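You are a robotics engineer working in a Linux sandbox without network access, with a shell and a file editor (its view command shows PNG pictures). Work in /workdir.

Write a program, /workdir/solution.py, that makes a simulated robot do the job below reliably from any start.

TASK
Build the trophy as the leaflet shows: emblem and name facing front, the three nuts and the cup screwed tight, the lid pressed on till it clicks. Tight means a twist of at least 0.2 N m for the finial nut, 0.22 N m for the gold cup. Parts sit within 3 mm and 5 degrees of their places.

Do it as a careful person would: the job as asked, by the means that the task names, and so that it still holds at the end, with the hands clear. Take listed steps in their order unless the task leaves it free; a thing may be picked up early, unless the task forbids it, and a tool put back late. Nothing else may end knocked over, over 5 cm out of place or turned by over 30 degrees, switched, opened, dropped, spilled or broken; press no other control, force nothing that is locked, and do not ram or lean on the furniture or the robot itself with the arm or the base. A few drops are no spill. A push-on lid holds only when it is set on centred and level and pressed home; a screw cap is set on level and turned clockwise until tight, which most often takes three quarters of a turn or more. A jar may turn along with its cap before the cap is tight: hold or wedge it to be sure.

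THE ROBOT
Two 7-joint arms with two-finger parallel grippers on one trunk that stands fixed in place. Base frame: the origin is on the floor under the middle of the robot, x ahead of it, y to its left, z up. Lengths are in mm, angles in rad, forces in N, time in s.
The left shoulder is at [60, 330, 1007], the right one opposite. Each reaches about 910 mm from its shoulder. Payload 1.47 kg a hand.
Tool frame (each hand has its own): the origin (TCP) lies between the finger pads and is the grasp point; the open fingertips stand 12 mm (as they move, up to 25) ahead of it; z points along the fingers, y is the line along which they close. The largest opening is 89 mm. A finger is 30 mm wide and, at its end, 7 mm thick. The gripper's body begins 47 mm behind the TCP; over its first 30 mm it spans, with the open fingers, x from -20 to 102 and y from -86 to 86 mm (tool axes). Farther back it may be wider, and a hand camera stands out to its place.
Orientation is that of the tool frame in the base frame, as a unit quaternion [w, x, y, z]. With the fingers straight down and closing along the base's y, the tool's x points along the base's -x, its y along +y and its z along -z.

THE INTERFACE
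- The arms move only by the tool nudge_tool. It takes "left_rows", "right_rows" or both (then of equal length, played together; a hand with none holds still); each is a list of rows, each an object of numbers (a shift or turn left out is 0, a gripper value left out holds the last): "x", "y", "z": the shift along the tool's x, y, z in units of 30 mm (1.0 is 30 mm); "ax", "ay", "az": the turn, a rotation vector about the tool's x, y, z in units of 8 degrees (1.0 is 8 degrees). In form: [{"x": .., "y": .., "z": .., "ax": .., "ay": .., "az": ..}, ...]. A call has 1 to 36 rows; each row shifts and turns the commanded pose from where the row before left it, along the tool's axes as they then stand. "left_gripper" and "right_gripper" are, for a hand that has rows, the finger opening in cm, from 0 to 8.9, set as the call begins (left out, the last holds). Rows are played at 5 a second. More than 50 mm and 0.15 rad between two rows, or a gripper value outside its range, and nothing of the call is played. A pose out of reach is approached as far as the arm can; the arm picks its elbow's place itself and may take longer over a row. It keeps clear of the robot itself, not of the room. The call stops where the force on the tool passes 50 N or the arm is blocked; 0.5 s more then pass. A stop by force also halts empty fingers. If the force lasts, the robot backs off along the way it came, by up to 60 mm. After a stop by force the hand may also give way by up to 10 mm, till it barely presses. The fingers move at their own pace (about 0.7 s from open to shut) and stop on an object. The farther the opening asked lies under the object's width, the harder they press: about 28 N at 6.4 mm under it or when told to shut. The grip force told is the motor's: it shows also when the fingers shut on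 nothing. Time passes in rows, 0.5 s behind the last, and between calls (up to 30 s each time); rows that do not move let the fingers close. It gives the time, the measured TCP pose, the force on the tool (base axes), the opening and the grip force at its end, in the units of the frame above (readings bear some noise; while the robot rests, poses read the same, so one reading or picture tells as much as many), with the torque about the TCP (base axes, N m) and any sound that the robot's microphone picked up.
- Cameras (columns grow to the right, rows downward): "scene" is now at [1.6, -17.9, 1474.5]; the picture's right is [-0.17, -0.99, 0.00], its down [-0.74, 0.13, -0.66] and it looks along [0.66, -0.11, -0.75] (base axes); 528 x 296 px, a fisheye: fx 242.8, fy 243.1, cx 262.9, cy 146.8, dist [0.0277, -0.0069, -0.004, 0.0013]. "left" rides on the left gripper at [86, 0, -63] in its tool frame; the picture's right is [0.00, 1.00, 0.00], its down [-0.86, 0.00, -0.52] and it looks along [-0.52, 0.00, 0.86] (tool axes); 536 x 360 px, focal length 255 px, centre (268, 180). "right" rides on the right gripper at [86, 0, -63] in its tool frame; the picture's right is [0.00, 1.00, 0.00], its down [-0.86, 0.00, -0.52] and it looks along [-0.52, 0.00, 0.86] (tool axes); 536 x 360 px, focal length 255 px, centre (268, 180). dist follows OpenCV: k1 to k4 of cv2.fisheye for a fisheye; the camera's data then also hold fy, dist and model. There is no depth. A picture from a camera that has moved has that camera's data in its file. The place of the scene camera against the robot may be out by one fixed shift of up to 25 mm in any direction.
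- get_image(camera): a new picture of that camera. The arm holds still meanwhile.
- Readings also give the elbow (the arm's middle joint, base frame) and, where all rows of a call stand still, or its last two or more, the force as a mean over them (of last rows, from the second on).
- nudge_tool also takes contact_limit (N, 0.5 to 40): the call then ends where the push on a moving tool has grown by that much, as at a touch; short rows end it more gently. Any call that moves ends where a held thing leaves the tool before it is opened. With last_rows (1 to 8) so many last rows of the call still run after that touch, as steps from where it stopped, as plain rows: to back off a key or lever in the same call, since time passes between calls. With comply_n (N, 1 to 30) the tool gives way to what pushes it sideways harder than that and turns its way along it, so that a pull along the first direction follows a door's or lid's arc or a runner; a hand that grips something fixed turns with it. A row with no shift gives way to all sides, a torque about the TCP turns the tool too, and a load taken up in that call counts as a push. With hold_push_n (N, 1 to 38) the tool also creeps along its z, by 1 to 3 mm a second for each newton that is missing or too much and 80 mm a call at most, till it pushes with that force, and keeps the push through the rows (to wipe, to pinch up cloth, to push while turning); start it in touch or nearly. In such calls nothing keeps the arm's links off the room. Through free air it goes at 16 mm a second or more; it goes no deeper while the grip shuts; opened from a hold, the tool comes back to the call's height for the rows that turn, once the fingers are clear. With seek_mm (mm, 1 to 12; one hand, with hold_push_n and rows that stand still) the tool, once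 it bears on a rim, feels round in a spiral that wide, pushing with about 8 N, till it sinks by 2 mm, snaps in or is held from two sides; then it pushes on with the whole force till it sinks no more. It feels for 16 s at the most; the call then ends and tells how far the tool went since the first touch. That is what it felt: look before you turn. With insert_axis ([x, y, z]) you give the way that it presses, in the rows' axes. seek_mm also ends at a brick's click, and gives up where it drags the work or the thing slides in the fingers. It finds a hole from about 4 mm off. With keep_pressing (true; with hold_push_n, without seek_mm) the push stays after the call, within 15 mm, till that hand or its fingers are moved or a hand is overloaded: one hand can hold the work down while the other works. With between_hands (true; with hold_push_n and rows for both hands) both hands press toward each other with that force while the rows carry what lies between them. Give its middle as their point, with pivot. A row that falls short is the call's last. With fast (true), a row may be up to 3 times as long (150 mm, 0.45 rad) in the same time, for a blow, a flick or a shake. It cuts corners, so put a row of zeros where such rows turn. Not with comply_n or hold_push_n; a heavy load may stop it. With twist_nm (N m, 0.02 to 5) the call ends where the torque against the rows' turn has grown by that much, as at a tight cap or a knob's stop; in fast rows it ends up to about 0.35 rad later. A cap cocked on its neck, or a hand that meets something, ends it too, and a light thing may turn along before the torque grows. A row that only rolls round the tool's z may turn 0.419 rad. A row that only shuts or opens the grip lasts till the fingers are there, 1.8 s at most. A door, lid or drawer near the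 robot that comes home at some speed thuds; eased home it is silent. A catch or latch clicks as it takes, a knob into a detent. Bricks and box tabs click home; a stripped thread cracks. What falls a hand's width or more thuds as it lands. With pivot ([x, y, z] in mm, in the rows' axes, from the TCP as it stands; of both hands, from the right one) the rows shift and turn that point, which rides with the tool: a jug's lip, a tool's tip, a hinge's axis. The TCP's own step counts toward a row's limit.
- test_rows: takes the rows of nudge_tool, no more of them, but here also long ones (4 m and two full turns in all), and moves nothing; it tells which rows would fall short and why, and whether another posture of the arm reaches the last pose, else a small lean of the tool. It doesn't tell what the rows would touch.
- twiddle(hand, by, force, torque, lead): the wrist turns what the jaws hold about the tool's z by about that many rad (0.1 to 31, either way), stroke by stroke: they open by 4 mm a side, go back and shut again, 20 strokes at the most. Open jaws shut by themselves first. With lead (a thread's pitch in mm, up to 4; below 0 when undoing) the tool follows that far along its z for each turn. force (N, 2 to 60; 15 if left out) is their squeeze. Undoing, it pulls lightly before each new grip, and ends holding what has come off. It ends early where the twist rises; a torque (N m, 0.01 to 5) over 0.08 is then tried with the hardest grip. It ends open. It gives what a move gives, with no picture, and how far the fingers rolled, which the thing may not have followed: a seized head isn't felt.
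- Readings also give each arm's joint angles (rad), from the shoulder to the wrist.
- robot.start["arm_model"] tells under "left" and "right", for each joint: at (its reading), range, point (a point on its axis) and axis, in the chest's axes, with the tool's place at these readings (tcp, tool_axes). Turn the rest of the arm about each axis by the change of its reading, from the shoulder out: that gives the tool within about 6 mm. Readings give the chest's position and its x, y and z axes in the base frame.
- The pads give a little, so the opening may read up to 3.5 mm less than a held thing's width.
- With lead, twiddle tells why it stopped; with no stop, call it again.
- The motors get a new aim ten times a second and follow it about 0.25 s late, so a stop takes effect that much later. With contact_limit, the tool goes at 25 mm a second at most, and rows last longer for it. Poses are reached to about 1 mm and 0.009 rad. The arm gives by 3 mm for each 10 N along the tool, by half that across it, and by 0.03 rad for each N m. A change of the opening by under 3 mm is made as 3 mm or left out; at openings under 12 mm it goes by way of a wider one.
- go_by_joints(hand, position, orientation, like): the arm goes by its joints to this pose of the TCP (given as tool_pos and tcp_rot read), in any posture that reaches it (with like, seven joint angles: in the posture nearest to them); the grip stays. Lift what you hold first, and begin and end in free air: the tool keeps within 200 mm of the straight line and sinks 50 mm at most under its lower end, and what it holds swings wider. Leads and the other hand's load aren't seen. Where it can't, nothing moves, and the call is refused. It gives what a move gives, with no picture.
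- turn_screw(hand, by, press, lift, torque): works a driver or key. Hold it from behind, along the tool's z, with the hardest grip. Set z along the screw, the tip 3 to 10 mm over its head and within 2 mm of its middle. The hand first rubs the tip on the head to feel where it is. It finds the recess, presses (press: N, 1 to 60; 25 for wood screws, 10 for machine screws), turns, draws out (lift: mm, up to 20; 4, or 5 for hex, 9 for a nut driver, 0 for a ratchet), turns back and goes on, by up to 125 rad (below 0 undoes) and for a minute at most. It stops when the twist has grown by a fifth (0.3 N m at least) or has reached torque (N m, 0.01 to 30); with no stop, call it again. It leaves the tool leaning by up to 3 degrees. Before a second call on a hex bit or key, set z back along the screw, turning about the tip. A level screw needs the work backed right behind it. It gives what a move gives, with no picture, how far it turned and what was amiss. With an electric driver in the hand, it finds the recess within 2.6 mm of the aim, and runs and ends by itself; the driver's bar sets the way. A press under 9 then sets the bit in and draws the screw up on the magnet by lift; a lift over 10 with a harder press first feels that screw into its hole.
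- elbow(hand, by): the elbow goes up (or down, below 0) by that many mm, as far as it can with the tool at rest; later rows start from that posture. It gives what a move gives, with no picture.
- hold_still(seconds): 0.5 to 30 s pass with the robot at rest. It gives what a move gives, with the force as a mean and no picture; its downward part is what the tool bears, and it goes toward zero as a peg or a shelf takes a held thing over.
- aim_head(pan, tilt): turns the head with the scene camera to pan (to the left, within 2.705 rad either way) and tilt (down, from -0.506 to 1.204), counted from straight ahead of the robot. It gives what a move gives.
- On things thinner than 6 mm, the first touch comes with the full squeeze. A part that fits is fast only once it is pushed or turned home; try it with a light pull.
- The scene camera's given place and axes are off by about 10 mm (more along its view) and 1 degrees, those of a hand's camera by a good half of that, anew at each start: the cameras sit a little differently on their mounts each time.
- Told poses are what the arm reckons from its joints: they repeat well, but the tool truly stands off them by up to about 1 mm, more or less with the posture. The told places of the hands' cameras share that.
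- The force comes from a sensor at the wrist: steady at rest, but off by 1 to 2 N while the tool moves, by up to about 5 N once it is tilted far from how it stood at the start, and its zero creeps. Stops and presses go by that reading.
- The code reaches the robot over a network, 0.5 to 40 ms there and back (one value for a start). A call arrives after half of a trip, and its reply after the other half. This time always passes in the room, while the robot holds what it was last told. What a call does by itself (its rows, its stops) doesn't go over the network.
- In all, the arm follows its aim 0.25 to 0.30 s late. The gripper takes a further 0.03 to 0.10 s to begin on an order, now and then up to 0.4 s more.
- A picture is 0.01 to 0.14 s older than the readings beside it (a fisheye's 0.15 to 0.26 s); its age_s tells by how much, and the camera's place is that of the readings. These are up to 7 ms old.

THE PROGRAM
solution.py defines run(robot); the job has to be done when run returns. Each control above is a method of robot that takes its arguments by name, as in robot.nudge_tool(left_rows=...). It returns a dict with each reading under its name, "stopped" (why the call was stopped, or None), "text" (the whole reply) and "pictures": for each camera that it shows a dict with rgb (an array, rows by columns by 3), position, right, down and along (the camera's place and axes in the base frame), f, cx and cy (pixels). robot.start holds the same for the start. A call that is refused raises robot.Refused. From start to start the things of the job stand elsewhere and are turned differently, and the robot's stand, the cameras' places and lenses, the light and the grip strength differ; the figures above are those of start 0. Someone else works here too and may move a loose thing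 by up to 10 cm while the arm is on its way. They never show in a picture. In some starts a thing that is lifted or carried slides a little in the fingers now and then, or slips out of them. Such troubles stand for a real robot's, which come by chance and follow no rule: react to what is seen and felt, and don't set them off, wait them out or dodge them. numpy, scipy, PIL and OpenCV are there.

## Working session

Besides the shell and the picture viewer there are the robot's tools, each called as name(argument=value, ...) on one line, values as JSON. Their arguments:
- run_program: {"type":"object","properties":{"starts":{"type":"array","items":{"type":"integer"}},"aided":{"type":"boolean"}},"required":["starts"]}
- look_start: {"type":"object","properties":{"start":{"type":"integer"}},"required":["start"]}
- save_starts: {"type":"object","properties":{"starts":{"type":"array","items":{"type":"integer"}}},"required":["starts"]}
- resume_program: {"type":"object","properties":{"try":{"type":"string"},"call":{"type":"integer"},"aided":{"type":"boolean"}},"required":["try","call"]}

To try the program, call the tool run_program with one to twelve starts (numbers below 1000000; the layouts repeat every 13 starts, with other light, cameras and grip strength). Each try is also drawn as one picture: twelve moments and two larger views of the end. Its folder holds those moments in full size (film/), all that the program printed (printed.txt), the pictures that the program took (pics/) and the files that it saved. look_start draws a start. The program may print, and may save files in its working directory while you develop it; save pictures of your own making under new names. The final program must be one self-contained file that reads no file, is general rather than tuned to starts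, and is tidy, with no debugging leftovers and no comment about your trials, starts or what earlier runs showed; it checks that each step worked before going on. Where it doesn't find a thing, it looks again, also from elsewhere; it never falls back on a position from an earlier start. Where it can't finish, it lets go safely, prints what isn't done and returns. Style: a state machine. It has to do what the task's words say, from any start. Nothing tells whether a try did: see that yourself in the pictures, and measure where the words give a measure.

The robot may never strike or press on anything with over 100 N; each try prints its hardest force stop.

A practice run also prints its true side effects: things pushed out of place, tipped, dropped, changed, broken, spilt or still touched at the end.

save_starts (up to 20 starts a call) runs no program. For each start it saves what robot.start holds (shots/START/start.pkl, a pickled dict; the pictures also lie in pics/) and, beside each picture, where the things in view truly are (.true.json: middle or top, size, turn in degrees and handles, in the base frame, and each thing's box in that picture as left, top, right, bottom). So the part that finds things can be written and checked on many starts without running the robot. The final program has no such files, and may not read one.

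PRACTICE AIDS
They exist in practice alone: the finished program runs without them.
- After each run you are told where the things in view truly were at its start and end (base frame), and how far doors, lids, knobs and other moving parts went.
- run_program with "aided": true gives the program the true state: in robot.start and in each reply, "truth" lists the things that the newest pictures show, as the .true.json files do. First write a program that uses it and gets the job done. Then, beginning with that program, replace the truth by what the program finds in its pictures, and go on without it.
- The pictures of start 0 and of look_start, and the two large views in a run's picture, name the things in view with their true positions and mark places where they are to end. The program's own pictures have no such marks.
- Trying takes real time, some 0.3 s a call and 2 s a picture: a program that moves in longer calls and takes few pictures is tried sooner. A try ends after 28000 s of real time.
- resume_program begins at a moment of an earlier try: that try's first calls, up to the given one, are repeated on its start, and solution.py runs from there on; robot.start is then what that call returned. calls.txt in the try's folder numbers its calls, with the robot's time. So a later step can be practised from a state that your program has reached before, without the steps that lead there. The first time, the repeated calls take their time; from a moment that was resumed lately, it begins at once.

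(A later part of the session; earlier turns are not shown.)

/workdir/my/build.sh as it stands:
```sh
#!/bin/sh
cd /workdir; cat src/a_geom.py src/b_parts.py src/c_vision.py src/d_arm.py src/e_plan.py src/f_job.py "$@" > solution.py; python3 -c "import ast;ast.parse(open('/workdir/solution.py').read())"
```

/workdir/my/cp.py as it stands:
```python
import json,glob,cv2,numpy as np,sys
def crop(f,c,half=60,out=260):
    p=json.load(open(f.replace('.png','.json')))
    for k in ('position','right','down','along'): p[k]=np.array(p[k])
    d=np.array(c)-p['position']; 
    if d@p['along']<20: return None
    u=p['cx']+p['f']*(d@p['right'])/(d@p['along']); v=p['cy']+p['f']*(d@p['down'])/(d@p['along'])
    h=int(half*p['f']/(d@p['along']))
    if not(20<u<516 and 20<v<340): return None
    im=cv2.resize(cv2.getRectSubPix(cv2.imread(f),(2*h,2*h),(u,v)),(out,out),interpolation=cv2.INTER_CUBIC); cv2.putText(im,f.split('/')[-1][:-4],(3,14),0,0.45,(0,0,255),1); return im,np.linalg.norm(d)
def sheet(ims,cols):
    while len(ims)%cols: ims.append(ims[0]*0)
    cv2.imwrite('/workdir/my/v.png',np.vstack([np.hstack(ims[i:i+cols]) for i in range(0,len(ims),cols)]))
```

View /workdir/my/v.png

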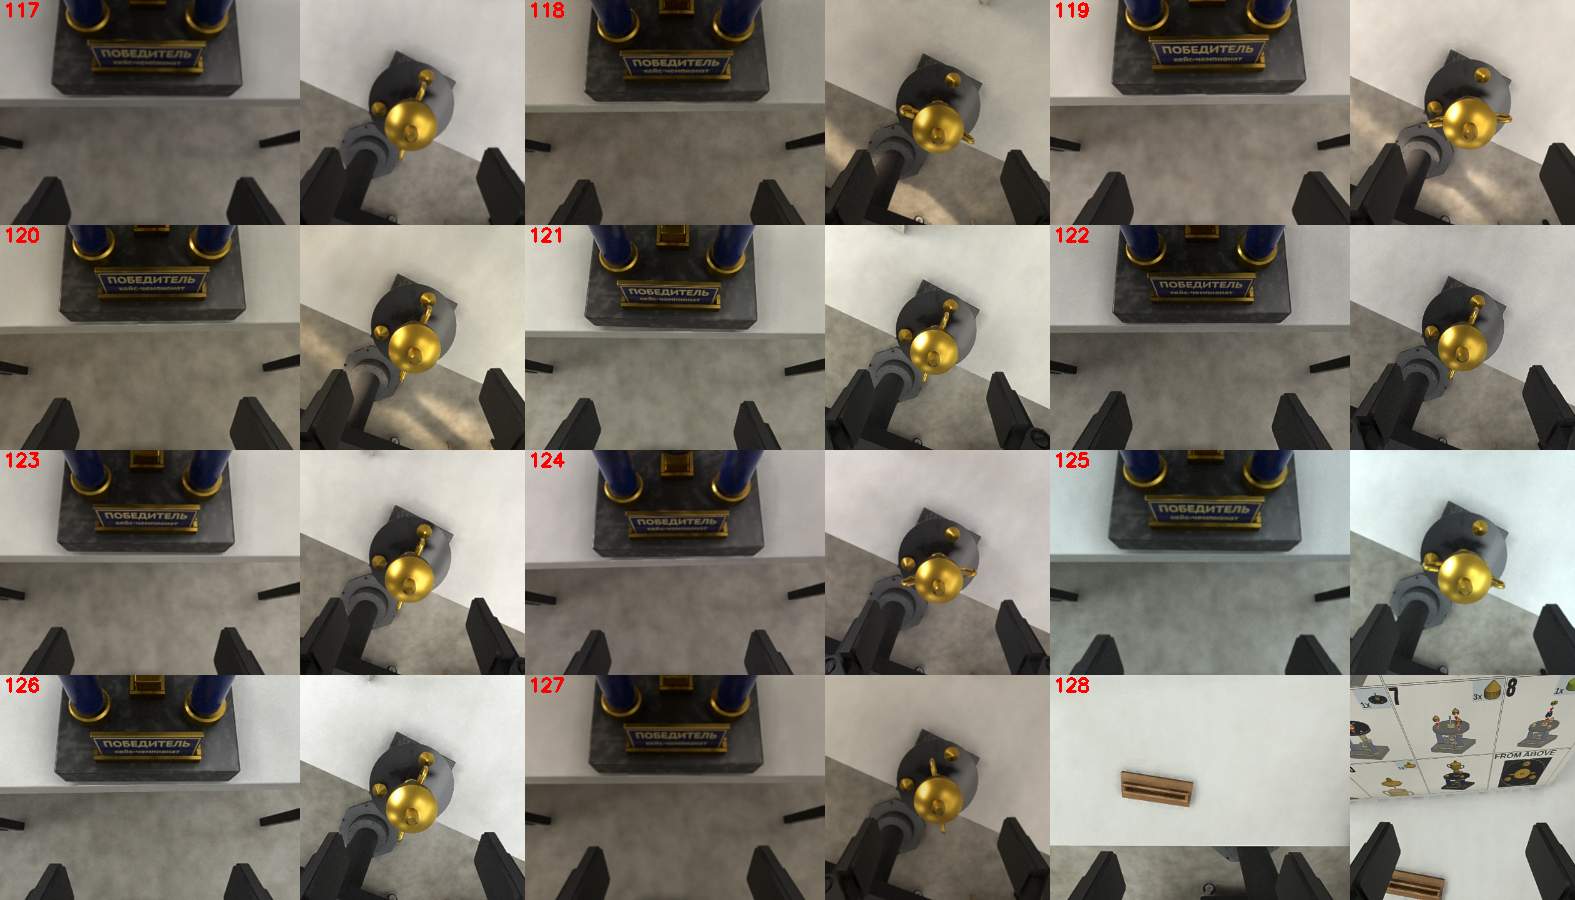

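run_program(starts=[129,130,131,132,133,134,135,136,137,138,139,140])

```text
start 129: the program ran to its end; ended at 996 s after 512 calls; force stops 0; side effects: none; picture: runs/046_start129/film.png
truly, at the start (base frame, mm): gold ring middle [627.0, 113.0, 746.0], turned -122.0 degrees; gold ring middle [690.0, 105.0, 746.0], turned -75.0 degrees; blue column middle [757.0, 117.0, 775.0], turned -81.0 degrees; gold ring middle [629.0, 175.0, 746.0], turned -85.0 degrees; gold ring middle [691.0, 191.0, 746.0], turned -90.0 degrees; blue column middle [742.0, 194.0, 775.0], turned -79.0 degrees; gold ring middle [621.0, 281.0, 746.0], turned -90.0 degrees; gold ring middle [687.0, 251.0, 746.0], turned -96.0 degrees; green column middle [759.0, 286.0, 775.0], turned -91.0 degrees; emblem medallion middle [753.0, 370.0, 768.0], turned -79.0 degrees; name plate middle [616.0, 377.0, 763.0], turned -69.0 degrees; trophy deck middle [789.0, -232.0, 774.0], turned -86.0 degrees; cup stem middle [615.0, -360.0, 753.0], turned -87.0 degrees; green collar middle [620.0, -445.0, 745.0], turned -101.0 degrees; finial nut middle [642.0, -158.0, 753.0], turned -88.0 degrees; finial nut middle [640.0, -229.0, 753.0], turned -61.0 degrees
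truly, at the end (base frame, mm): gold ring middle [605.0, -103.0, 775.0], turned -98.0 degrees; gold ring middle [693.0, -54.0, 775.0], turned -94.0 degrees; blue column middle [607.0, -2.0, 816.0], turned -67.0 degrees; gold ring middle [607.0, -2.0, 775.0], turned -113.0 degrees; gold ring middle [693.0, -54.0, 857.0], turned -62.0 degrees; blue column middle [605.0, -103.0, 816.0], turned -81.0 degrees; gold ring middle [607.0, -2.0, 857.0], turned -62.0 degrees; gold ring middle [605.0, -102.0, 857.0], turned -143.0 degrees; green column middle [693.0, -54.0, 816.0], turned -76.0 degrees; emblem medallion middle [635.0, -53.0, 797.0], turned -91.0 degrees; name plate middle [562.0, -52.0, 786.0], turned -91.0 degrees; trophy deck middle [636.0, -53.0, 897.0], turned -91.0 degrees; cup stem middle [636.0, -53.0, 900.0], turned -58.0 degrees; finial nut middle [607.0, -2.0, 886.0], turned -88.0 degrees; finial nut middle [605.0, -103.0, 886.0], turned -59.0 degrees; finial nut middle [693.0, -54.0, 886.0], turned -62.0 degrees
Fitted: name plate
Fitted: medallion
Fitted: lower rear ring
Fitted: lower right ring
Fitted: lower left ring
Fitted: rear green column
Fitted: right blue column
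Fitted: left blue column
Fitted: upper rear ring
Fitted: upper right ring
Fitted: upper left ring
Fitted: deck
Fitted: rear nut
Fitted: right nut
Fitted: left nut
Fitted: stem
Fitted: collar
Fitted: cup
Fitted: lid
The trophy is built.

start 130: the program ran to its end; ended at 1177 s after 570 calls; force stops 0; side effects: none; picture: runs/046_start130/film.png
truly, at the start (base frame, mm): gold ring middle [610.0, 43.0, 746.0], turned -80.0 degrees; gold ring middle [735.0, 105.0, 746.0], turned -94.0 degrees; blue column middle [805.0, 133.0, 775.0], turned -73.0 degrees; gold ring middle [643.0, 120.0, 746.0], turned -88.0 degrees; gold ring middle [604.0, 177.0, 746.0], turned -105.0 degrees; blue column middle [742.0, 160.0, 775.0], turned -92.0 degrees; gold ring middle [590.0, 259.0, 746.0], turned -96.0 degrees; gold ring middle [687.0, 255.0, 746.0], turned -69.0 degrees; green column middle [768.0, 261.0, 775.0], turned -88.0 degrees; emblem medallion middle [800.0, 346.0, 768.0], turned -120.0 degrees; name plate middle [665.0, 365.0, 763.0], turned -94.0 degrees; trophy deck middle [747.0, -228.0, 774.0], turned -83.0 degrees; cup stem middle [612.0, -295.0, 753.0], turned -101.0 degrees; green collar middle [675.0, -383.0, 745.0], turned -90.0 degrees; finial nut middle [596.0, -123.0, 753.0], turned -65.0 degrees; finial nut middle [594.0, -182.0, 753.0], turned -85.0 degrees
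truly, at the end (base frame, mm): gold ring middle [606.0, -3.0, 775.0], turned -78.0 degrees; gold ring middle [692.0, -53.0, 857.0], turned -108.0 degrees; blue column middle [605.0, -2.0, 816.0], turned -89.0 degrees; gold ring middle [692.0, -54.0, 775.0], turned -99.0 degrees; gold ring middle [605.0, -103.0, 775.0], turned -135.0 degrees; blue column middle [604.0, -103.0, 816.0], turned -122.0 degrees; gold ring middle [605.0, -3.0, 857.0], turned -110.0 degrees; gold ring middle [605.0, -103.0, 857.0], turned -116.0 degrees; green column middle [692.0, -54.0, 816.0], turned -119.0 degrees; emblem medallion middle [634.0, -53.0, 797.0], turned -90.0 degrees; name plate middle [561.0, -53.0, 786.0], turned -91.0 degrees; trophy deck middle [634.0, -53.0, 897.0], turned -91.0 degrees; cup stem middle [634.0, -54.0, 900.0], turned -72.0 degrees; finial nut middle [692.0, -54.0, 886.0], turned -135.0 degrees; gold cup middle [634.0, -53.0, 956.0], turned -83.0 degrees; cup lid middle [634.0, -53.0, 1002.0], turned -89.0 degrees
Fitted: name plate
Fitted: medallion
Fitted: lower rear ring
Fitted: lower right ring
Fitted: lower left ring
Fitted: rear green column
Fitted: right blue column
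Fitted: left blue column
Fitted: upper rear ring
Fitted: upper right ring
Fitted: upper left ring
Fitted: deck
Fitted: rear nut
Fitted: right nut
Fitted: left nut
Fitted: stem
Fitted: collar
Fitted: cup
Fitted: lid
The trophy is built.

start 131: the program ran to its end; ended at 1229 s after 591 calls; force stops 0; side effects: none; picture: runs/046_start131/film.png
truly, at the start (base frame, mm): gold ring middle [595.0, 76.0, 746.0], turned -82.0 degrees; gold ring middle [696.0, 102.0, 746.0], turned -84.0 degrees; blue column middle [620.0, 10.0, 775.0], turned -75.0 degrees; gold ring middle [589.0, 183.0, 746.0], turned -119.0 degrees; gold ring middle [746.0, 229.0, 746.0], turned -105.0 degrees; blue column middle [754.0, 152.0, 775.0], turned -66.0 degrees; gold ring middle [659.0, 322.0, 746.0], turned -79.0 degrees; gold ring middle [686.0, 212.0, 746.0], turned -99.0 degrees; green column middle [773.0, 288.0, 775.0], turned -99.0 degrees; emblem medallion middle [746.0, 370.0, 768.0], turned -83.0 degrees; name plate middle [631.0, 416.0, 763.0], turned -71.0 degrees; trophy deck middle [743.0, -234.0, 774.0], turned -100.0 degrees; cup stem middle [607.0, -342.0, 753.0], turned -104.0 degrees; green collar middle [587.0, -443.0, 745.0], turned -92.0 degrees; finial nut middle [613.0, -156.0, 753.0], turned -103.0 degrees; finial nut middle [605.0, -222.0, 753.0], turned -85.0 degrees
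truly, at the end (base frame, mm): gold ring middle [690.0, -51.0, 857.0], turned -65.0 degrees; gold ring middle [690.0, -51.0, 775.0], turned -106.0 degrees; blue column middle [605.0, -104.0, 816.0], turned -79.0 degrees; gold ring middle [604.0, -103.0, 775.0], turned -133.0 degrees; gold ring middle [602.0, -3.0, 857.0], turned -120.0 degrees; blue column middle [602.0, -3.0, 816.0], turned -43.0 degrees; gold ring middle [604.0, -104.0, 857.0], turned -93.0 degrees; gold ring middle [602.0, -3.0, 775.0], turned -134.0 degrees; green column middle [690.0, -52.0, 816.0], turned -82.0 degrees; emblem medallion middle [632.0, -53.0, 797.0], turned -89.0 degrees; name plate middle [559.0, -55.0, 786.0], turned -89.0 degrees; trophy deck middle [633.0, -52.0, 897.0], turned -89.0 degrees; cup stem middle [632.0, -53.0, 900.0], turned -73.0 degrees; finial nut middle [602.0, -3.0, 886.0], turned -98.0 degrees; finial nut middle [690.0, -51.0, 886.0], turned -78.0 degrees; finial nut middle [604.0, -104.0, 886.0], turned -92.0 degrees
Fitted: name plate
Fitted: medallion
Fitted: lower rear ring
Fitted: lower right ring
Fitted: lower left ring
Fitted: rear green column
Fitted: right blue column
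Fitted: left blue column
Fitted: upper rear ring
Fitted: upper right ring
Fitted: upper left ring
Fitted: deck
Fitted: rear nut
Fitted: right nut
Fitted: left nut
Fitted: stem
Fitted: collar
Fitted: cup
Fitted: lid
The trophy is built.

start 132: the program ran to its end; ended at 1027 s after 514 calls; force stops 0; side effects: none; picture: runs/046_start132/film.png
truly, at the start (base frame, mm): gold ring middle [607.0, 58.0, 746.0], turned -99.0 degrees; gold ring middle [632.0, 125.0, 746.0], turned -81.0 degrees; blue column middle [750.0, 144.0, 775.0], turned -92.0 degrees; gold ring middle [695.0, 102.0, 746.0], turned -113.0 degrees; gold ring middle [638.0, 198.0, 746.0], turned -92.0 degrees; blue column middle [756.0, 192.0, 775.0], turned -90.0 degrees; gold ring middle [582.0, 211.0, 746.0], turned -93.0 degrees; gold ring middle [617.0, 285.0, 746.0], turned -78.0 degrees; green column middle [758.0, 262.0, 775.0], turned -78.0 degrees; emblem medallion middle [721.0, 357.0, 768.0], turned -88.0 degrees; name plate middle [655.0, 387.0, 763.0], turned -99.0 degrees; trophy deck middle [763.0, -230.0, 774.0], turned -101.0 degrees; cup stem middle [624.0, -361.0, 753.0], turned -79.0 degrees; green collar middle [648.0, -439.0, 745.0], turned -123.0 degrees; finial nut middle [627.0, -166.0, 753.0], turned -117.0 degrees; finial nut middle [592.0, -228.0, 753.0], turned -124.0 degrees
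truly, at the end (base frame, mm): gold ring middle [605.0, -105.0, 857.0], turned -69.0 degrees; gold ring middle [605.0, -104.0, 775.0], turned -107.0 degrees; blue column middle [605.0, -105.0, 816.0], turned -62.0 degrees; gold ring middle [692.0, -54.0, 775.0], turned -131.0 degrees; gold ring middle [693.0, -54.0, 857.0], turned -106.0 degrees; blue column middle [605.0, -4.0, 816.0], turned -165.0 degrees; gold ring middle [606.0, -4.0, 775.0], turned -98.0 degrees; gold ring middle [605.0, -3.0, 857.0], turned -107.0 degrees; green column middle [692.0, -54.0, 816.0], turned -64.0 degrees; emblem medallion middle [634.0, -54.0, 797.0], turned -92.0 degrees; name plate middle [562.0, -54.0, 786.0], turned -90.0 degrees; trophy deck middle [634.0, -54.0, 897.0], turned -90.0 degrees; cup stem middle [634.0, -54.0, 900.0], turned -49.0 degrees; finial nut middle [605.0, -4.0, 886.0], turned -109.0 degrees; finial nut middle [692.0, -54.0, 886.0], turned -99.0 degrees; finial nut middle [605.0, -104.0, 886.0], turned -69.0 degrees
Fitted: name plate
Fitted: medallion
Fitted: lower rear ring
Fitted: lower right ring
Fitted: lower left ring
Fitted: rear green column
Fitted: right blue column
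Fitted: left blue column
Fitted: upper rear ring
Fitted: upper right ring
Fitted: upper left ring
Fitted: deck
Fitted: rear nut
Fitted: right nut
Fitted: left nut
Fitted: stem
Fitted: collar
Fitted: cup
Fitted: lid
The trophy is built.

start 133: the program ran to its end; ended at 1133 s after 564 calls; force stops 0; side effects: none; picture: runs/046_start133/film.png
truly, at the start (base frame, mm): gold ring middle [607.0, 40.0, 746.0], turned -103.0 degrees; gold ring middle [659.0, 108.0, 746.0], turned -112.0 degrees; blue column middle [743.0, 123.0, 775.0], turned -110.0 degrees; gold ring middle [599.0, 121.0, 746.0], turned -98.0 degrees; gold ring middle [608.0, 197.0, 746.0], turned -74.0 degrees; blue column middle [805.0, 119.0, 775.0], turned -118.0 degrees; gold ring middle [614.0, 253.0, 746.0], turned -86.0 degrees; gold ring middle [669.0, 307.0, 746.0], turned -92.0 degrees; green column middle [765.0, 215.0, 775.0], turned -56.0 degrees; emblem medallion middle [782.0, 301.0, 768.0], turned -111.0 degrees; name plate middle [631.0, 409.0, 763.0], turned -68.0 degrees; trophy deck middle [746.0, -222.0, 774.0], turned -88.0 degrees; cup stem middle [624.0, -313.0, 753.0], turned -99.0 degrees; green collar middle [743.0, -349.0, 745.0], turned -113.0 degrees; finial nut middle [603.0, -39.0, 753.0], turned -120.0 degrees; finial nut middle [597.0, -145.0, 753.0], turned -74.0 degrees
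truly, at the end (base frame, mm): gold ring middle [693.0, -55.0, 857.0], turned 175.0 degrees; gold ring middle [606.0, -104.0, 775.0], turned -136.0 degrees; blue column middle [606.0, -105.0, 816.0], turned -141.0 degrees; gold ring middle [693.0, -55.0, 775.0], turned -99.0 degrees; gold ring middle [607.0, -5.0, 775.0], turned -35.0 degrees; blue column middle [607.0, -5.0, 816.0], turned -136.0 degrees; gold ring middle [606.0, -104.0, 857.0], turned -117.0 degrees; gold ring middle [607.0, -5.0, 857.0], turned -123.0 degrees; green column middle [693.0, -55.0, 816.0], turned -70.0 degrees; emblem medallion middle [635.0, -55.0, 797.0], turned -91.0 degrees; name plate middle [562.0, -54.0, 786.0], turned -90.0 degrees; trophy deck middle [635.0, -55.0, 897.0], turned -91.0 degrees; cup stem middle [635.0, -55.0, 900.0], turned -78.0 degrees; finial nut middle [606.0, -4.0, 886.0], turned -139.0 degrees; finial nut middle [605.0, -105.0, 886.0], turned -70.0 degrees; finial nut middle [693.0, -55.0, 886.0], turned -106.0 degrees
Fitted: name plate
Fitted: medallion
Fitted: lower rear ring
Fitted: lower right ring
Fitted: lower left ring
Fitted: rear green column
Fitted: right blue column
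Fitted: left blue column
Fitted: upper rear ring
Fitted: upper right ring
Fitted: upper left ring
Fitted: deck
Fitted: rear nut
Fitted: right nut
Fitted: left nut
Fitted: stem
Fitted: collar
Fitted: cup
Fitted: lid
The trophy is built.

start 134: the program ran to its end; ended at 1059 s after 522 calls; force stops 0; side effects: none; picture: runs/046_start134/film.png
truly, at the start (base frame, mm): gold ring middle [629.0, 107.0, 746.0], turned -119.0 degrees; gold ring middle [686.0, 92.0, 746.0], turned -92.0 degrees; blue column middle [622.0, 36.0, 775.0], turned -80.0 degrees; gold ring middle [588.0, 180.0, 746.0], turned -81.0 degrees; gold ring middle [710.0, 180.0, 746.0], turned -83.0 degrees; blue column middle [742.0, 107.0, 775.0], turned -104.0 degrees; gold ring middle [582.0, 265.0, 746.0], turned -91.0 degrees; gold ring middle [744.0, 294.0, 746.0], turned -121.0 degrees; green column middle [761.0, 201.0, 775.0], turned -77.0 degrees; emblem medallion middle [746.0, 365.0, 768.0], turned -71.0 degrees; name plate middle [652.0, 353.0, 763.0], turned -89.0 degrees; trophy deck middle [741.0, -231.0, 774.0], turned -98.0 degrees; cup stem middle [610.0, -336.0, 753.0], turned -75.0 degrees; green collar middle [630.0, -454.0, 745.0], turned -88.0 degrees; finial nut middle [589.0, -143.0, 753.0], turned -79.0 degrees; finial nut middle [608.0, -204.0, 753.0], turned -107.0 degrees
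truly, at the end (base frame, mm): gold ring middle [689.0, -57.0, 775.0], turned -146.0 degrees; gold ring middle [604.0, -5.0, 775.0], turned 26.0 degrees; blue column middle [604.0, -4.0, 816.0], turned -88.0 degrees; gold ring middle [600.0, -104.0, 775.0], turned -108.0 degrees; gold ring middle [689.0, -57.0, 857.0], turned -103.0 degrees; blue column middle [601.0, -105.0, 816.0], turned -136.0 degrees; gold ring middle [600.0, -105.0, 857.0], turned -136.0 degrees; gold ring middle [604.0, -4.0, 857.0], turned -145.0 degrees; green column middle [690.0, -57.0, 816.0], turned -78.0 degrees; emblem medallion middle [631.0, -56.0, 797.0], turned -93.0 degrees; name plate middle [558.0, -53.0, 786.0], turned -92.0 degrees; trophy deck middle [632.0, -56.0, 897.0], turned -92.0 degrees; cup stem middle [632.0, -56.0, 900.0], turned -46.0 degrees; finial nut middle [601.0, -105.0, 886.0], turned -77.0 degrees; finial nut middle [604.0, -4.0, 886.0], turned 59.0 degrees; finial nut middle [689.0, -57.0, 886.0], turned -64.0 degrees
Fitted: name plate
Fitted: medallion
Fitted: lower rear ring
Fitted: lower right ring
Fitted: lower left ring
Fitted: rear green column
Fitted: right blue column
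Fitted: left blue column
Fitted: upper rear ring
Fitted: upper right ring
Fitted: upper left ring
Fitted: deck
Fitted: rear nut
Fitted: right nut
Fitted: left nut
Fitted: stem
Fitted: collar
Fitted: cup
Fitted: lid
The trophy is built.

start 135: the program ran to its end; ended at 1106 s after 576 calls; force stops 0; side effects: none; picture: runs/046_start135/film.png
truly, at the start (base frame, mm): gold ring middle [603.0, 39.0, 746.0], turned -82.0 degrees; gold ring middle [629.0, 107.0, 746.0], turned -109.0 degrees; blue column middle [734.0, 136.0, 775.0], turned -103.0 degrees; gold ring middle [604.0, 183.0, 746.0], turned -89.0 degrees; gold ring middle [672.0, 173.0, 746.0], turned -83.0 degrees; blue column middle [745.0, 195.0, 775.0], turned -102.0 degrees; gold ring middle [616.0, 294.0, 746.0], turned -82.0 degrees; gold ring middle [614.0, 239.0, 746.0], turned -91.0 degrees; green column middle [739.0, 284.0, 775.0], turned -100.0 degrees; emblem medallion middle [698.0, 376.0, 768.0], turned -84.0 degrees; name plate middle [609.0, 385.0, 763.0], turned -110.0 degrees; trophy deck middle [782.0, -225.0, 774.0], turned -83.0 degrees; cup stem middle [628.0, -327.0, 753.0], turned -106.0 degrees; green collar middle [607.0, -445.0, 745.0], turned -96.0 degrees; finial nut middle [598.0, -131.0, 753.0], turned -113.0 degrees; finial nut middle [652.0, -179.0, 753.0], turned -93.0 degrees
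truly, at the end (base frame, mm): gold ring middle [615.0, 2.0, 857.0], turned -98.0 degrees; gold ring middle [690.0, -63.0, 775.0], turned -138.0 degrees; blue column middle [596.0, -97.0, 816.0], turned -99.0 degrees; gold ring middle [614.0, 2.0, 775.0], turned -53.0 degrees; gold ring middle [596.0, -96.0, 775.0], turned -131.0 degrees; blue column middle [615.0, 2.0, 816.0], turned -98.0 degrees; gold ring middle [595.0, -97.0, 857.0], turned -93.0 degrees; gold ring middle [691.0, -64.0, 857.0], turned -75.0 degrees; green column middle [690.0, -63.0, 816.0], turned -141.0 degrees; emblem medallion middle [634.0, -53.0, 797.0], turned -100.0 degrees; name plate middle [562.0, -39.0, 786.0], turned -100.0 degrees; trophy deck middle [634.0, -53.0, 897.0], turned -101.0 degrees; cup stem middle [634.0, -53.0, 900.0], turned -87.0 degrees; finial nut middle [614.0, 2.0, 886.0], turned -119.0 degrees; finial nut middle [691.0, -64.0, 886.0], turned -107.0 degrees; finial nut middle [596.0, -97.0, 886.0], turned -20.0 degrees
Fitted: name plate
Fitted: medallion
Fitted: lower rear ring
Fitted: lower right ring
Fitted: lower left ring
Fitted: rear green column
Fitted: right blue column
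Fitted: left blue column
Fitted: upper rear ring
Fitted: upper right ring
Fitted: upper left ring
Fitted: deck
Fitted: rear nut
Fitted: right nut
Fitted: left nut
Fitted: stem
Fitted: collar
Fitted: cup
Fitted: lid
The trophy is built.

start 136: the program ran to its end; ended at 1355 s after 687 calls; force stops 0; side effects: none; picture: runs/046_start136/film.png
truly, at the start (base frame, mm): gold ring middle [603.0, 119.0, 746.0], turned -94.0 degrees; gold ring middle [581.0, 41.0, 746.0], turned -86.0 degrees; blue column middle [752.0, 128.0, 775.0], turned -76.0 degrees; gold ring middle [618.0, 195.0, 746.0], turned -92.0 degrees; gold ring middle [682.0, 200.0, 746.0], turned -111.0 degrees; blue column middle [742.0, 202.0, 775.0], turned -79.0 degrees; gold ring middle [594.0, 271.0, 746.0], turned -87.0 degrees; gold ring middle [725.0, 310.0, 746.0], turned -69.0 degrees; green column middle [753.0, 251.0, 775.0], turned -87.0 degrees; emblem medallion middle [736.0, 372.0, 768.0], turned -99.0 degrees; name plate middle [650.0, 392.0, 763.0], turned -70.0 degrees; trophy deck middle [871.0, -214.0, 774.0], turned -87.0 degrees; cup stem middle [728.0, -258.0, 753.0], turned -85.0 degrees; green collar middle [605.0, -339.0, 745.0], turned -85.0 degrees; finial nut middle [719.0, -174.0, 753.0], turned -55.0 degrees; finial nut middle [588.0, -155.0, 753.0], turned -65.0 degrees
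truly, at the end (base frame, mm): blue column middle [605.0, -102.0, 816.0], turned -91.0 degrees; gold ring middle [606.0, -1.0, 775.0], turned -100.0 degrees; blue column middle [606.0, -1.0, 816.0], turned -49.0 degrees; name plate middle [561.0, -51.0, 786.0], turned -91.0 degrees; trophy deck middle [635.0, -52.0, 897.0], turned -90.0 degrees; cup stem middle [635.0, -52.0, 900.0], turned -55.0 degrees; finial nut middle [605.0, -1.0, 886.0], turned 148.0 degrees; finial nut middle [605.0, -102.0, 886.0], turned 166.0 degrees; gold cup middle [635.0, -52.0, 956.0], turned -85.0 degrees; cup lid middle [635.0, -52.0, 1002.0], turned -75.0 degrees; plate holder middle [650.0, 392.0, 747.0], turned -70.0 degrees; leaflet middle [906.0, 324.0, 873.0], turned -94.0 degrees
Fitted: name plate
Fitted: medallion
Setback: the ring left the fingers
Fitted: lower rear ring
Fitted: lower right ring
Fitted: lower left ring
Fitted: rear green column
Fitted: right blue column
Fitted: left blue column
Fitted: upper rear ring
Fitted: upper right ring
Fitted: upper left ring
Fitted: deck
Fitted: rear nut
Fitted: right nut
Fitted: left nut
Fitted: stem
Fitted: collar
Setback: the cup left the fingers
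Setback: the cup did not come to rest
Setback: the cup did not come to rest
Fitted: cup
Fitted: lid
The trophy is built.

start 137: the program ran to its end; ended at 1355 s after 617 calls; force stops 0; side effects: none; picture: runs/046_start137/film.png
truly, at the start (base frame, mm): gold ring middle [616.0, 108.0, 746.0], turned -76.0 degrees; gold ring middle [729.0, 113.0, 746.0], turned -81.0 degrees; blue column middle [781.0, 101.0, 775.0], turned -107.0 degrees; gold ring middle [615.0, 192.0, 746.0], turned -88.0 degrees; gold ring middle [684.0, 172.0, 746.0], turned -100.0 degrees; blue column middle [756.0, 182.0, 775.0], turned -78.0 degrees; gold ring middle [669.0, 325.0, 746.0], turned -91.0 degrees; gold ring middle [589.0, 262.0, 746.0], turned -100.0 degrees; green column middle [750.0, 249.0, 775.0], turned -122.0 degrees; emblem medallion middle [694.0, 384.0, 768.0], turned -72.0 degrees; name plate middle [603.0, 384.0, 763.0], turned -90.0 degrees; trophy deck middle [747.0, -217.0, 774.0], turned -83.0 degrees; cup stem middle [618.0, -358.0, 753.0], turned -65.0 degrees; green collar middle [688.0, -347.0, 745.0], turned -105.0 degrees; finial nut middle [615.0, -74.0, 753.0], turned -100.0 degrees; finial nut middle [591.0, -186.0, 753.0], turned -96.0 degrees
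truly, at the end (base frame, mm): gold ring middle [691.0, -53.0, 775.0], turned -95.0 degrees; gold ring middle [691.0, -53.0, 857.0], turned -98.0 degrees; blue column middle [603.0, -5.0, 816.0], turned -96.0 degrees; gold ring middle [603.0, -4.0, 775.0], turned -96.0 degrees; gold ring middle [605.0, -105.0, 775.0], turned -125.0 degrees; blue column middle [605.0, -105.0, 816.0], turned -79.0 degrees; gold ring middle [603.0, -4.0, 857.0], turned -119.0 degrees; gold ring middle [605.0, -105.0, 857.0], turned -145.0 degrees; emblem medallion middle [634.0, -55.0, 797.0], turned -89.0 degrees; name plate middle [560.0, -56.0, 786.0], turned -89.0 degrees; trophy deck middle [633.0, -54.0, 897.0], turned -89.0 degrees; cup stem middle [633.0, -54.0, 900.0], turned -34.0 degrees; finial nut middle [603.0, -5.0, 886.0], turned 67.0 degrees; finial nut middle [691.0, -53.0, 886.0], turned -96.0 degrees; finial nut middle [605.0, -105.0, 886.0], turned -73.0 degrees; gold cup middle [633.0, -54.0, 956.0], turned -74.0 degrees
Fitted: name plate
Fitted: medallion
Fitted: lower rear ring
Fitted: lower right ring
Fitted: lower left ring
Fitted: rear green column
Setback: the blue column left the fingers
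Fitted: right blue column
Fitted: left blue column
Fitted: upper rear ring
Fitted: upper right ring
Fitted: upper left ring
Fitted: deck
Fitted: rear nut
Fitted: right nut
Fitted: left nut
Fitted: stem
Fitted: collar
Fitted: cup
Fitted: lid
The trophy is built.

start 138: the program ran to its end; ended at 1130 s after 531 calls; force stops 0; side effects: none; picture: runs/046_start138/film.png
truly, at the start (base frame, mm): gold ring middle [601.0, 46.0, 746.0], turned -122.0 degrees; gold ring middle [634.0, 126.0, 746.0], turned -115.0 degrees; blue column middle [735.0, 102.0, 775.0], turned -57.0 degrees; gold ring middle [606.0, 191.0, 746.0], turned -97.0 degrees; gold ring middle [702.0, 193.0, 746.0], turned -101.0 degrees; blue column middle [751.0, 204.0, 775.0], turned -90.0 degrees; gold ring middle [609.0, 273.0, 746.0], turned -78.0 degrees; gold ring middle [692.0, 254.0, 746.0], turned -61.0 degrees; green column middle [745.0, 269.0, 775.0], turned -96.0 degrees; emblem medallion middle [690.0, 351.0, 768.0], turned -94.0 degrees; name plate middle [631.0, 372.0, 763.0], turned -94.0 degrees; trophy deck middle [754.0, -236.0, 774.0], turned -90.0 degrees; cup stem middle [589.0, -347.0, 753.0], turned -90.0 degrees; green collar middle [661.0, -461.0, 745.0], turned -82.0 degrees; finial nut middle [597.0, -34.0, 753.0], turned -94.0 degrees; finial nut middle [600.0, -203.0, 753.0], turned -75.0 degrees
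truly, at the end (base frame, mm): gold ring middle [607.0, -1.0, 857.0], turned -118.0 degrees; gold ring middle [692.0, -51.0, 775.0], turned -139.0 degrees; blue column middle [606.0, -101.0, 816.0], turned -57.0 degrees; gold ring middle [606.0, -101.0, 775.0], turned -105.0 degrees; gold ring middle [693.0, -51.0, 857.0], turned -88.0 degrees; blue column middle [606.0, -1.0, 816.0], turned -90.0 degrees; gold ring middle [607.0, -1.0, 775.0], turned -96.0 degrees; gold ring middle [606.0, -101.0, 857.0], turned -110.0 degrees; green column middle [693.0, -51.0, 816.0], turned -125.0 degrees; emblem medallion middle [635.0, -52.0, 797.0], turned -90.0 degrees; name plate middle [562.0, -51.0, 786.0], turned -90.0 degrees; trophy deck middle [636.0, -51.0, 897.0], turned -90.0 degrees; cup stem middle [636.0, -50.0, 900.0], turned -60.0 degrees; finial nut middle [606.0, -101.0, 886.0], turned -102.0 degrees; finial nut middle [606.0, -1.0, 886.0], turned 152.0 degrees; finial nut middle [693.0, -51.0, 886.0], turned -67.0 degrees
Fitted: name plate
Fitted: medallion
Fitted: lower rear ring
Fitted: lower right ring
Fitted: lower left ring
Fitted: rear green column
Fitted: right blue column
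Fitted: left blue column
Fitted: upper rear ring
Fitted: upper right ring
Fitted: upper left ring
Fitted: deck
Fitted: rear nut
Fitted: right nut
Fitted: left nut
Fitted: stem
Fitted: collar
Fitted: cup
Fitted: lid
The trophy is built.

start 139: the program ran to its end; ended at 1432 s after 758 calls; force stops 0; side effects: none; picture: runs/046_start139/film.png
truly, at the start (base frame, mm): gold ring middle [596.0, 19.0, 746.0], turned -80.0 degrees; gold ring middle [605.0, 101.0, 746.0], turned -59.0 degrees; blue column middle [746.0, 110.0, 775.0], turned -111.0 degrees; gold ring middle [601.0, 164.0, 746.0], turned -108.0 degrees; gold ring middle [703.0, 171.0, 746.0], turned -93.0 degrees; blue column middle [758.0, 174.0, 775.0], turned -113.0 degrees; gold ring middle [606.0, 300.0, 746.0], turned -95.0 degrees; gold ring middle [658.0, 235.0, 746.0], turned -66.0 degrees; green column middle [762.0, 300.0, 775.0], turned -83.0 degrees; emblem medallion middle [678.0, 323.0, 768.0], turned -93.0 degrees; name plate middle [607.0, 396.0, 763.0], turned -104.0 degrees; trophy deck middle [787.0, -233.0, 774.0], turned -99.0 degrees; cup stem middle [579.0, -224.0, 753.0], turned -84.0 degrees; green collar middle [652.0, -276.0, 745.0], turned -99.0 degrees; finial nut middle [609.0, -42.0, 753.0], turned -117.0 degrees; finial nut middle [645.0, -163.0, 753.0], turned -75.0 degrees
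truly, at the end (base frame, mm): blue column middle [606.0, -107.0, 816.0], turned -95.0 degrees; blue column middle [607.0, -5.0, 816.0], turned -99.0 degrees; name plate middle [563.0, -56.0, 786.0], turned -91.0 degrees; trophy deck middle [636.0, -56.0, 897.0], turned -91.0 degrees; cup stem middle [636.0, -57.0, 900.0], turned -70.0 degrees; finial nut middle [606.0, -106.0, 886.0], turned 50.0 degrees; finial nut middle [607.0, -6.0, 886.0], turned -136.0 degrees; gold cup middle [636.0, -56.0, 956.0], turned -82.0 degrees; cup lid middle [636.0, -56.0, 1002.0], turned -70.0 degrees; plate holder middle [610.0, 395.0, 747.0], turned -104.0 degrees
Fitted: name plate
Fitted: medallion
Fitted: lower rear ring
Fitted: lower right ring
Fitted: lower left ring
Fitted: rear green column
Fitted: right blue column
Fitted: left blue column
Fitted: upper rear ring
Fitted: upper right ring
Setback: the ring left the fingers
Fitted: upper left ring
Fitted: deck
Fitted: rear nut
Setback: the nut left the fingers
Fitted: right nut
Fitted: left nut
Fitted: stem
Fitted: collar
Fitted: cup
Fitted: lid
The trophy is built.

start 140: the program ran to its end; ended at 1676 s after 853 calls; force stops 0; side effects: none; picture: runs/046_start140/film.png
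truly, at the start (base frame, mm): gold ring middle [598.0, 15.0, 746.0], turned -85.0 degrees; gold ring middle [596.0, 84.0, 746.0], turned -112.0 degrees; blue column middle [735.0, 125.0, 775.0], turned -120.0 degrees; gold ring middle [660.0, 117.0, 746.0], turned -106.0 degrees; gold ring middle [612.0, 185.0, 746.0], turned -70.0 degrees; blue column middle [796.0, 161.0, 775.0], turned -78.0 degrees; gold ring middle [586.0, 243.0, 746.0], turned -90.0 degrees; gold ring middle [689.0, 285.0, 746.0], turned -126.0 degrees; green column middle [770.0, 281.0, 775.0], turned -66.0 degrees; emblem medallion middle [778.0, 350.0, 768.0], turned -84.0 degrees; name plate middle [608.0, 392.0, 763.0], turned -72.0 degrees; trophy deck middle [755.0, -236.0, 774.0], turned -91.0 degrees; cup stem middle [583.0, -330.0, 753.0], turned -101.0 degrees; green collar middle [642.0, -292.0, 745.0], turned -99.0 degrees; finial nut middle [585.0, -165.0, 753.0], turned -114.0 degrees; finial nut middle [579.0, -219.0, 753.0], turned -100.0 degrees
truly, at the end (base frame, mm): blue column middle [606.0, -104.0, 816.0], turned -151.0 degrees; blue column middle [605.0, -4.0, 816.0], turned -63.0 degrees; name plate middle [562.0, -54.0, 786.0], turned -90.0 degrees; trophy deck middle [634.0, -54.0, 897.0], turned -90.0 degrees; cup stem middle [634.0, -55.0, 900.0], turned -72.0 degrees; green collar middle [634.0, -54.0, 918.0], turned -72.0 degrees; finial nut middle [605.0, -104.0, 886.0], turned -1.0 degrees; finial nut middle [692.0, -54.0, 886.0], turned -101.0 degrees; finial nut middle [605.0, -4.0, 886.0], turned -102.0 degrees; gold cup middle [634.0, -54.0, 956.0], turned -60.0 degrees; cup lid middle [634.0, -54.0, 1002.0], turned -43.0 degrees; plate holder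 middle [609.0, 392.0, 747.0], turned -71.0 degrees
Setback: the nut left the fingers
Fitted: name plate
Setback: the medallion left the fingers
Fitted: medallion
Setback: the fingers missed the ring
Fitted: lower rear ring
Fitted: lower right ring
Fitted: lower left ring
Setback: the green column left the fingers
Fitted: rear green column
Fitted: right blue column
Fitted: left blue column
Fitted: upper rear ring
Fitted: upper right ring
Fitted: upper left ring
Fitted: deck
Fitted: rear nut
Fitted: right nut
Setback: the left nut has stuck above its seat
Fitted: left nut
Fitted: stem
Fitted: collar
Fitted: cup
Fitted: lid
The trophy is built.
```

```bash
cd /workdir/my; python3 - <<'E'
from cp import *
import glob
ims=[]
fs=sorted(glob.glob('/workdir/runs/046_start135/pics/*_right.png'))
for f in fs[-18:]:
    r=crop(f,(634,-54,800),130,300)
    if r: ims.append(r[0])
print(len(ims))
sheet(ims[-10:],5)
E
tail -90 ../runs/046_start135/calls.txt | awk '{printf "%s:%s%s ", $1,$2,($4=="nudge_tool"?"":" "$4)}'
```

```text
7
487:984.4 488:985.8 489:988.7 490:992.0 491:993.5 492:996.4 493:999.9 494:1001.3 495:1004.5 496:1007.8 497:1009.2 498:1012.4 499:1015.5 500:1017.0 501:1019.1 502:1020.1 503:1021.0 504:1021.8 505:1022.5 506:1023.3 507:1024.0 508:1024.8 509:1025.5 510:1026.3 511:1027.0 512:1027.8 513:1028.5 514:1029.2 515:1030.0 516:1030.8 517:1031.5 518:1032.2 519:1033.0 520:1033.8 521:1034.5 522:1035.2 523:1036.0 524:1036.7 525:1037.5 526:1038.2 527:1039.0 528:1039.7 529:1041.7 530:1045.2 531:1046.6 532:1048.1 533:1049.1 534:1050.0 535:1050.8 536:1051.5 537:1052.3 538:1053.0 539:1053.8 540:1054.5 541:1055.2 542:1056.0 543:1056.8 544:1057.5 545:1058.2 546:1059.2 547:1060.2 548:1064.1 549:1064.2 get_image 550:1068.8 551:1068.8 get_image 552:1069.8 553:1072.1 554:1073.3 555:1074.6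 556:1080.8 557:1081.6 558:1082.3 559:1083.1 560:1083.8 561:1088.0 562:1088.7 563:1089.5 564:1090.2 565:1091.0 566:1091.7 567:1092.5 568:1093.4 569:1094.4 570:1095.3 571:1096.6 572:1096.7 get_image 573:1099.8 574:1101.0 575:1101.0 get_image 576:1106.0 
```

View /workdir/my/v.png

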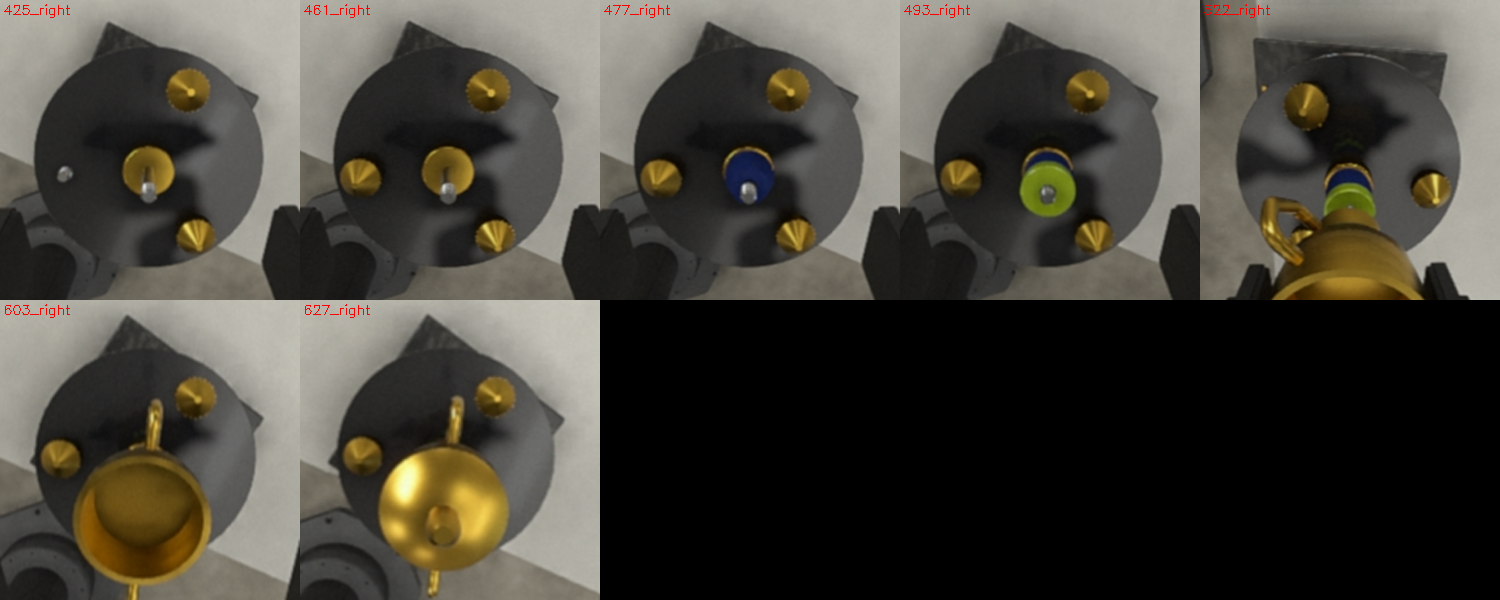

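```bash
cd /workdir; sed -n 70,110p my/dev.py; my/build.sh my/dev.py
```

```text
            alt = HOOK(self)
            if alt is not True: return alt
        try: nxt = f(self)
        except Trouble as e: r.troubles += 1; r.note('!! TROUBLE', e); raise
        if name == 'take_stock': r.note('   stock', self.bench.table, len(self.bench.loose), 'fallen', [desc(t) for t in self.bench.fallen()], 'missing', [k.name for k in self.bench.missing()])
        return nxt
    setattr(Builder, name, g)
for _n in STATES:
    if hasattr(Builder, _n): _wrap(_n)
T0 = time.time(); HOOK = None; RESUME = None; LIMIT = 7000; TROUBLES = 10
def run(robot):
    r = LOG[0] = Logged(robot); r.troubles = 0; b = Builder(r)
    if RESUME:
        r.n, name, d = load_state(RESUME, r); b.__dict__.update(d); b.bench.__dict__.setdefault('seated', d.get('seated')); b.detours = 0; b.ready = getattr(b, name)
    try: b.run()
    except Exception:
        import traceback; r.note('!! CRASH', traceback.format_exc()); raise
    r.note('END real %.0f cpu %.0f' % (time.time() - T0, time.process_time()))
```

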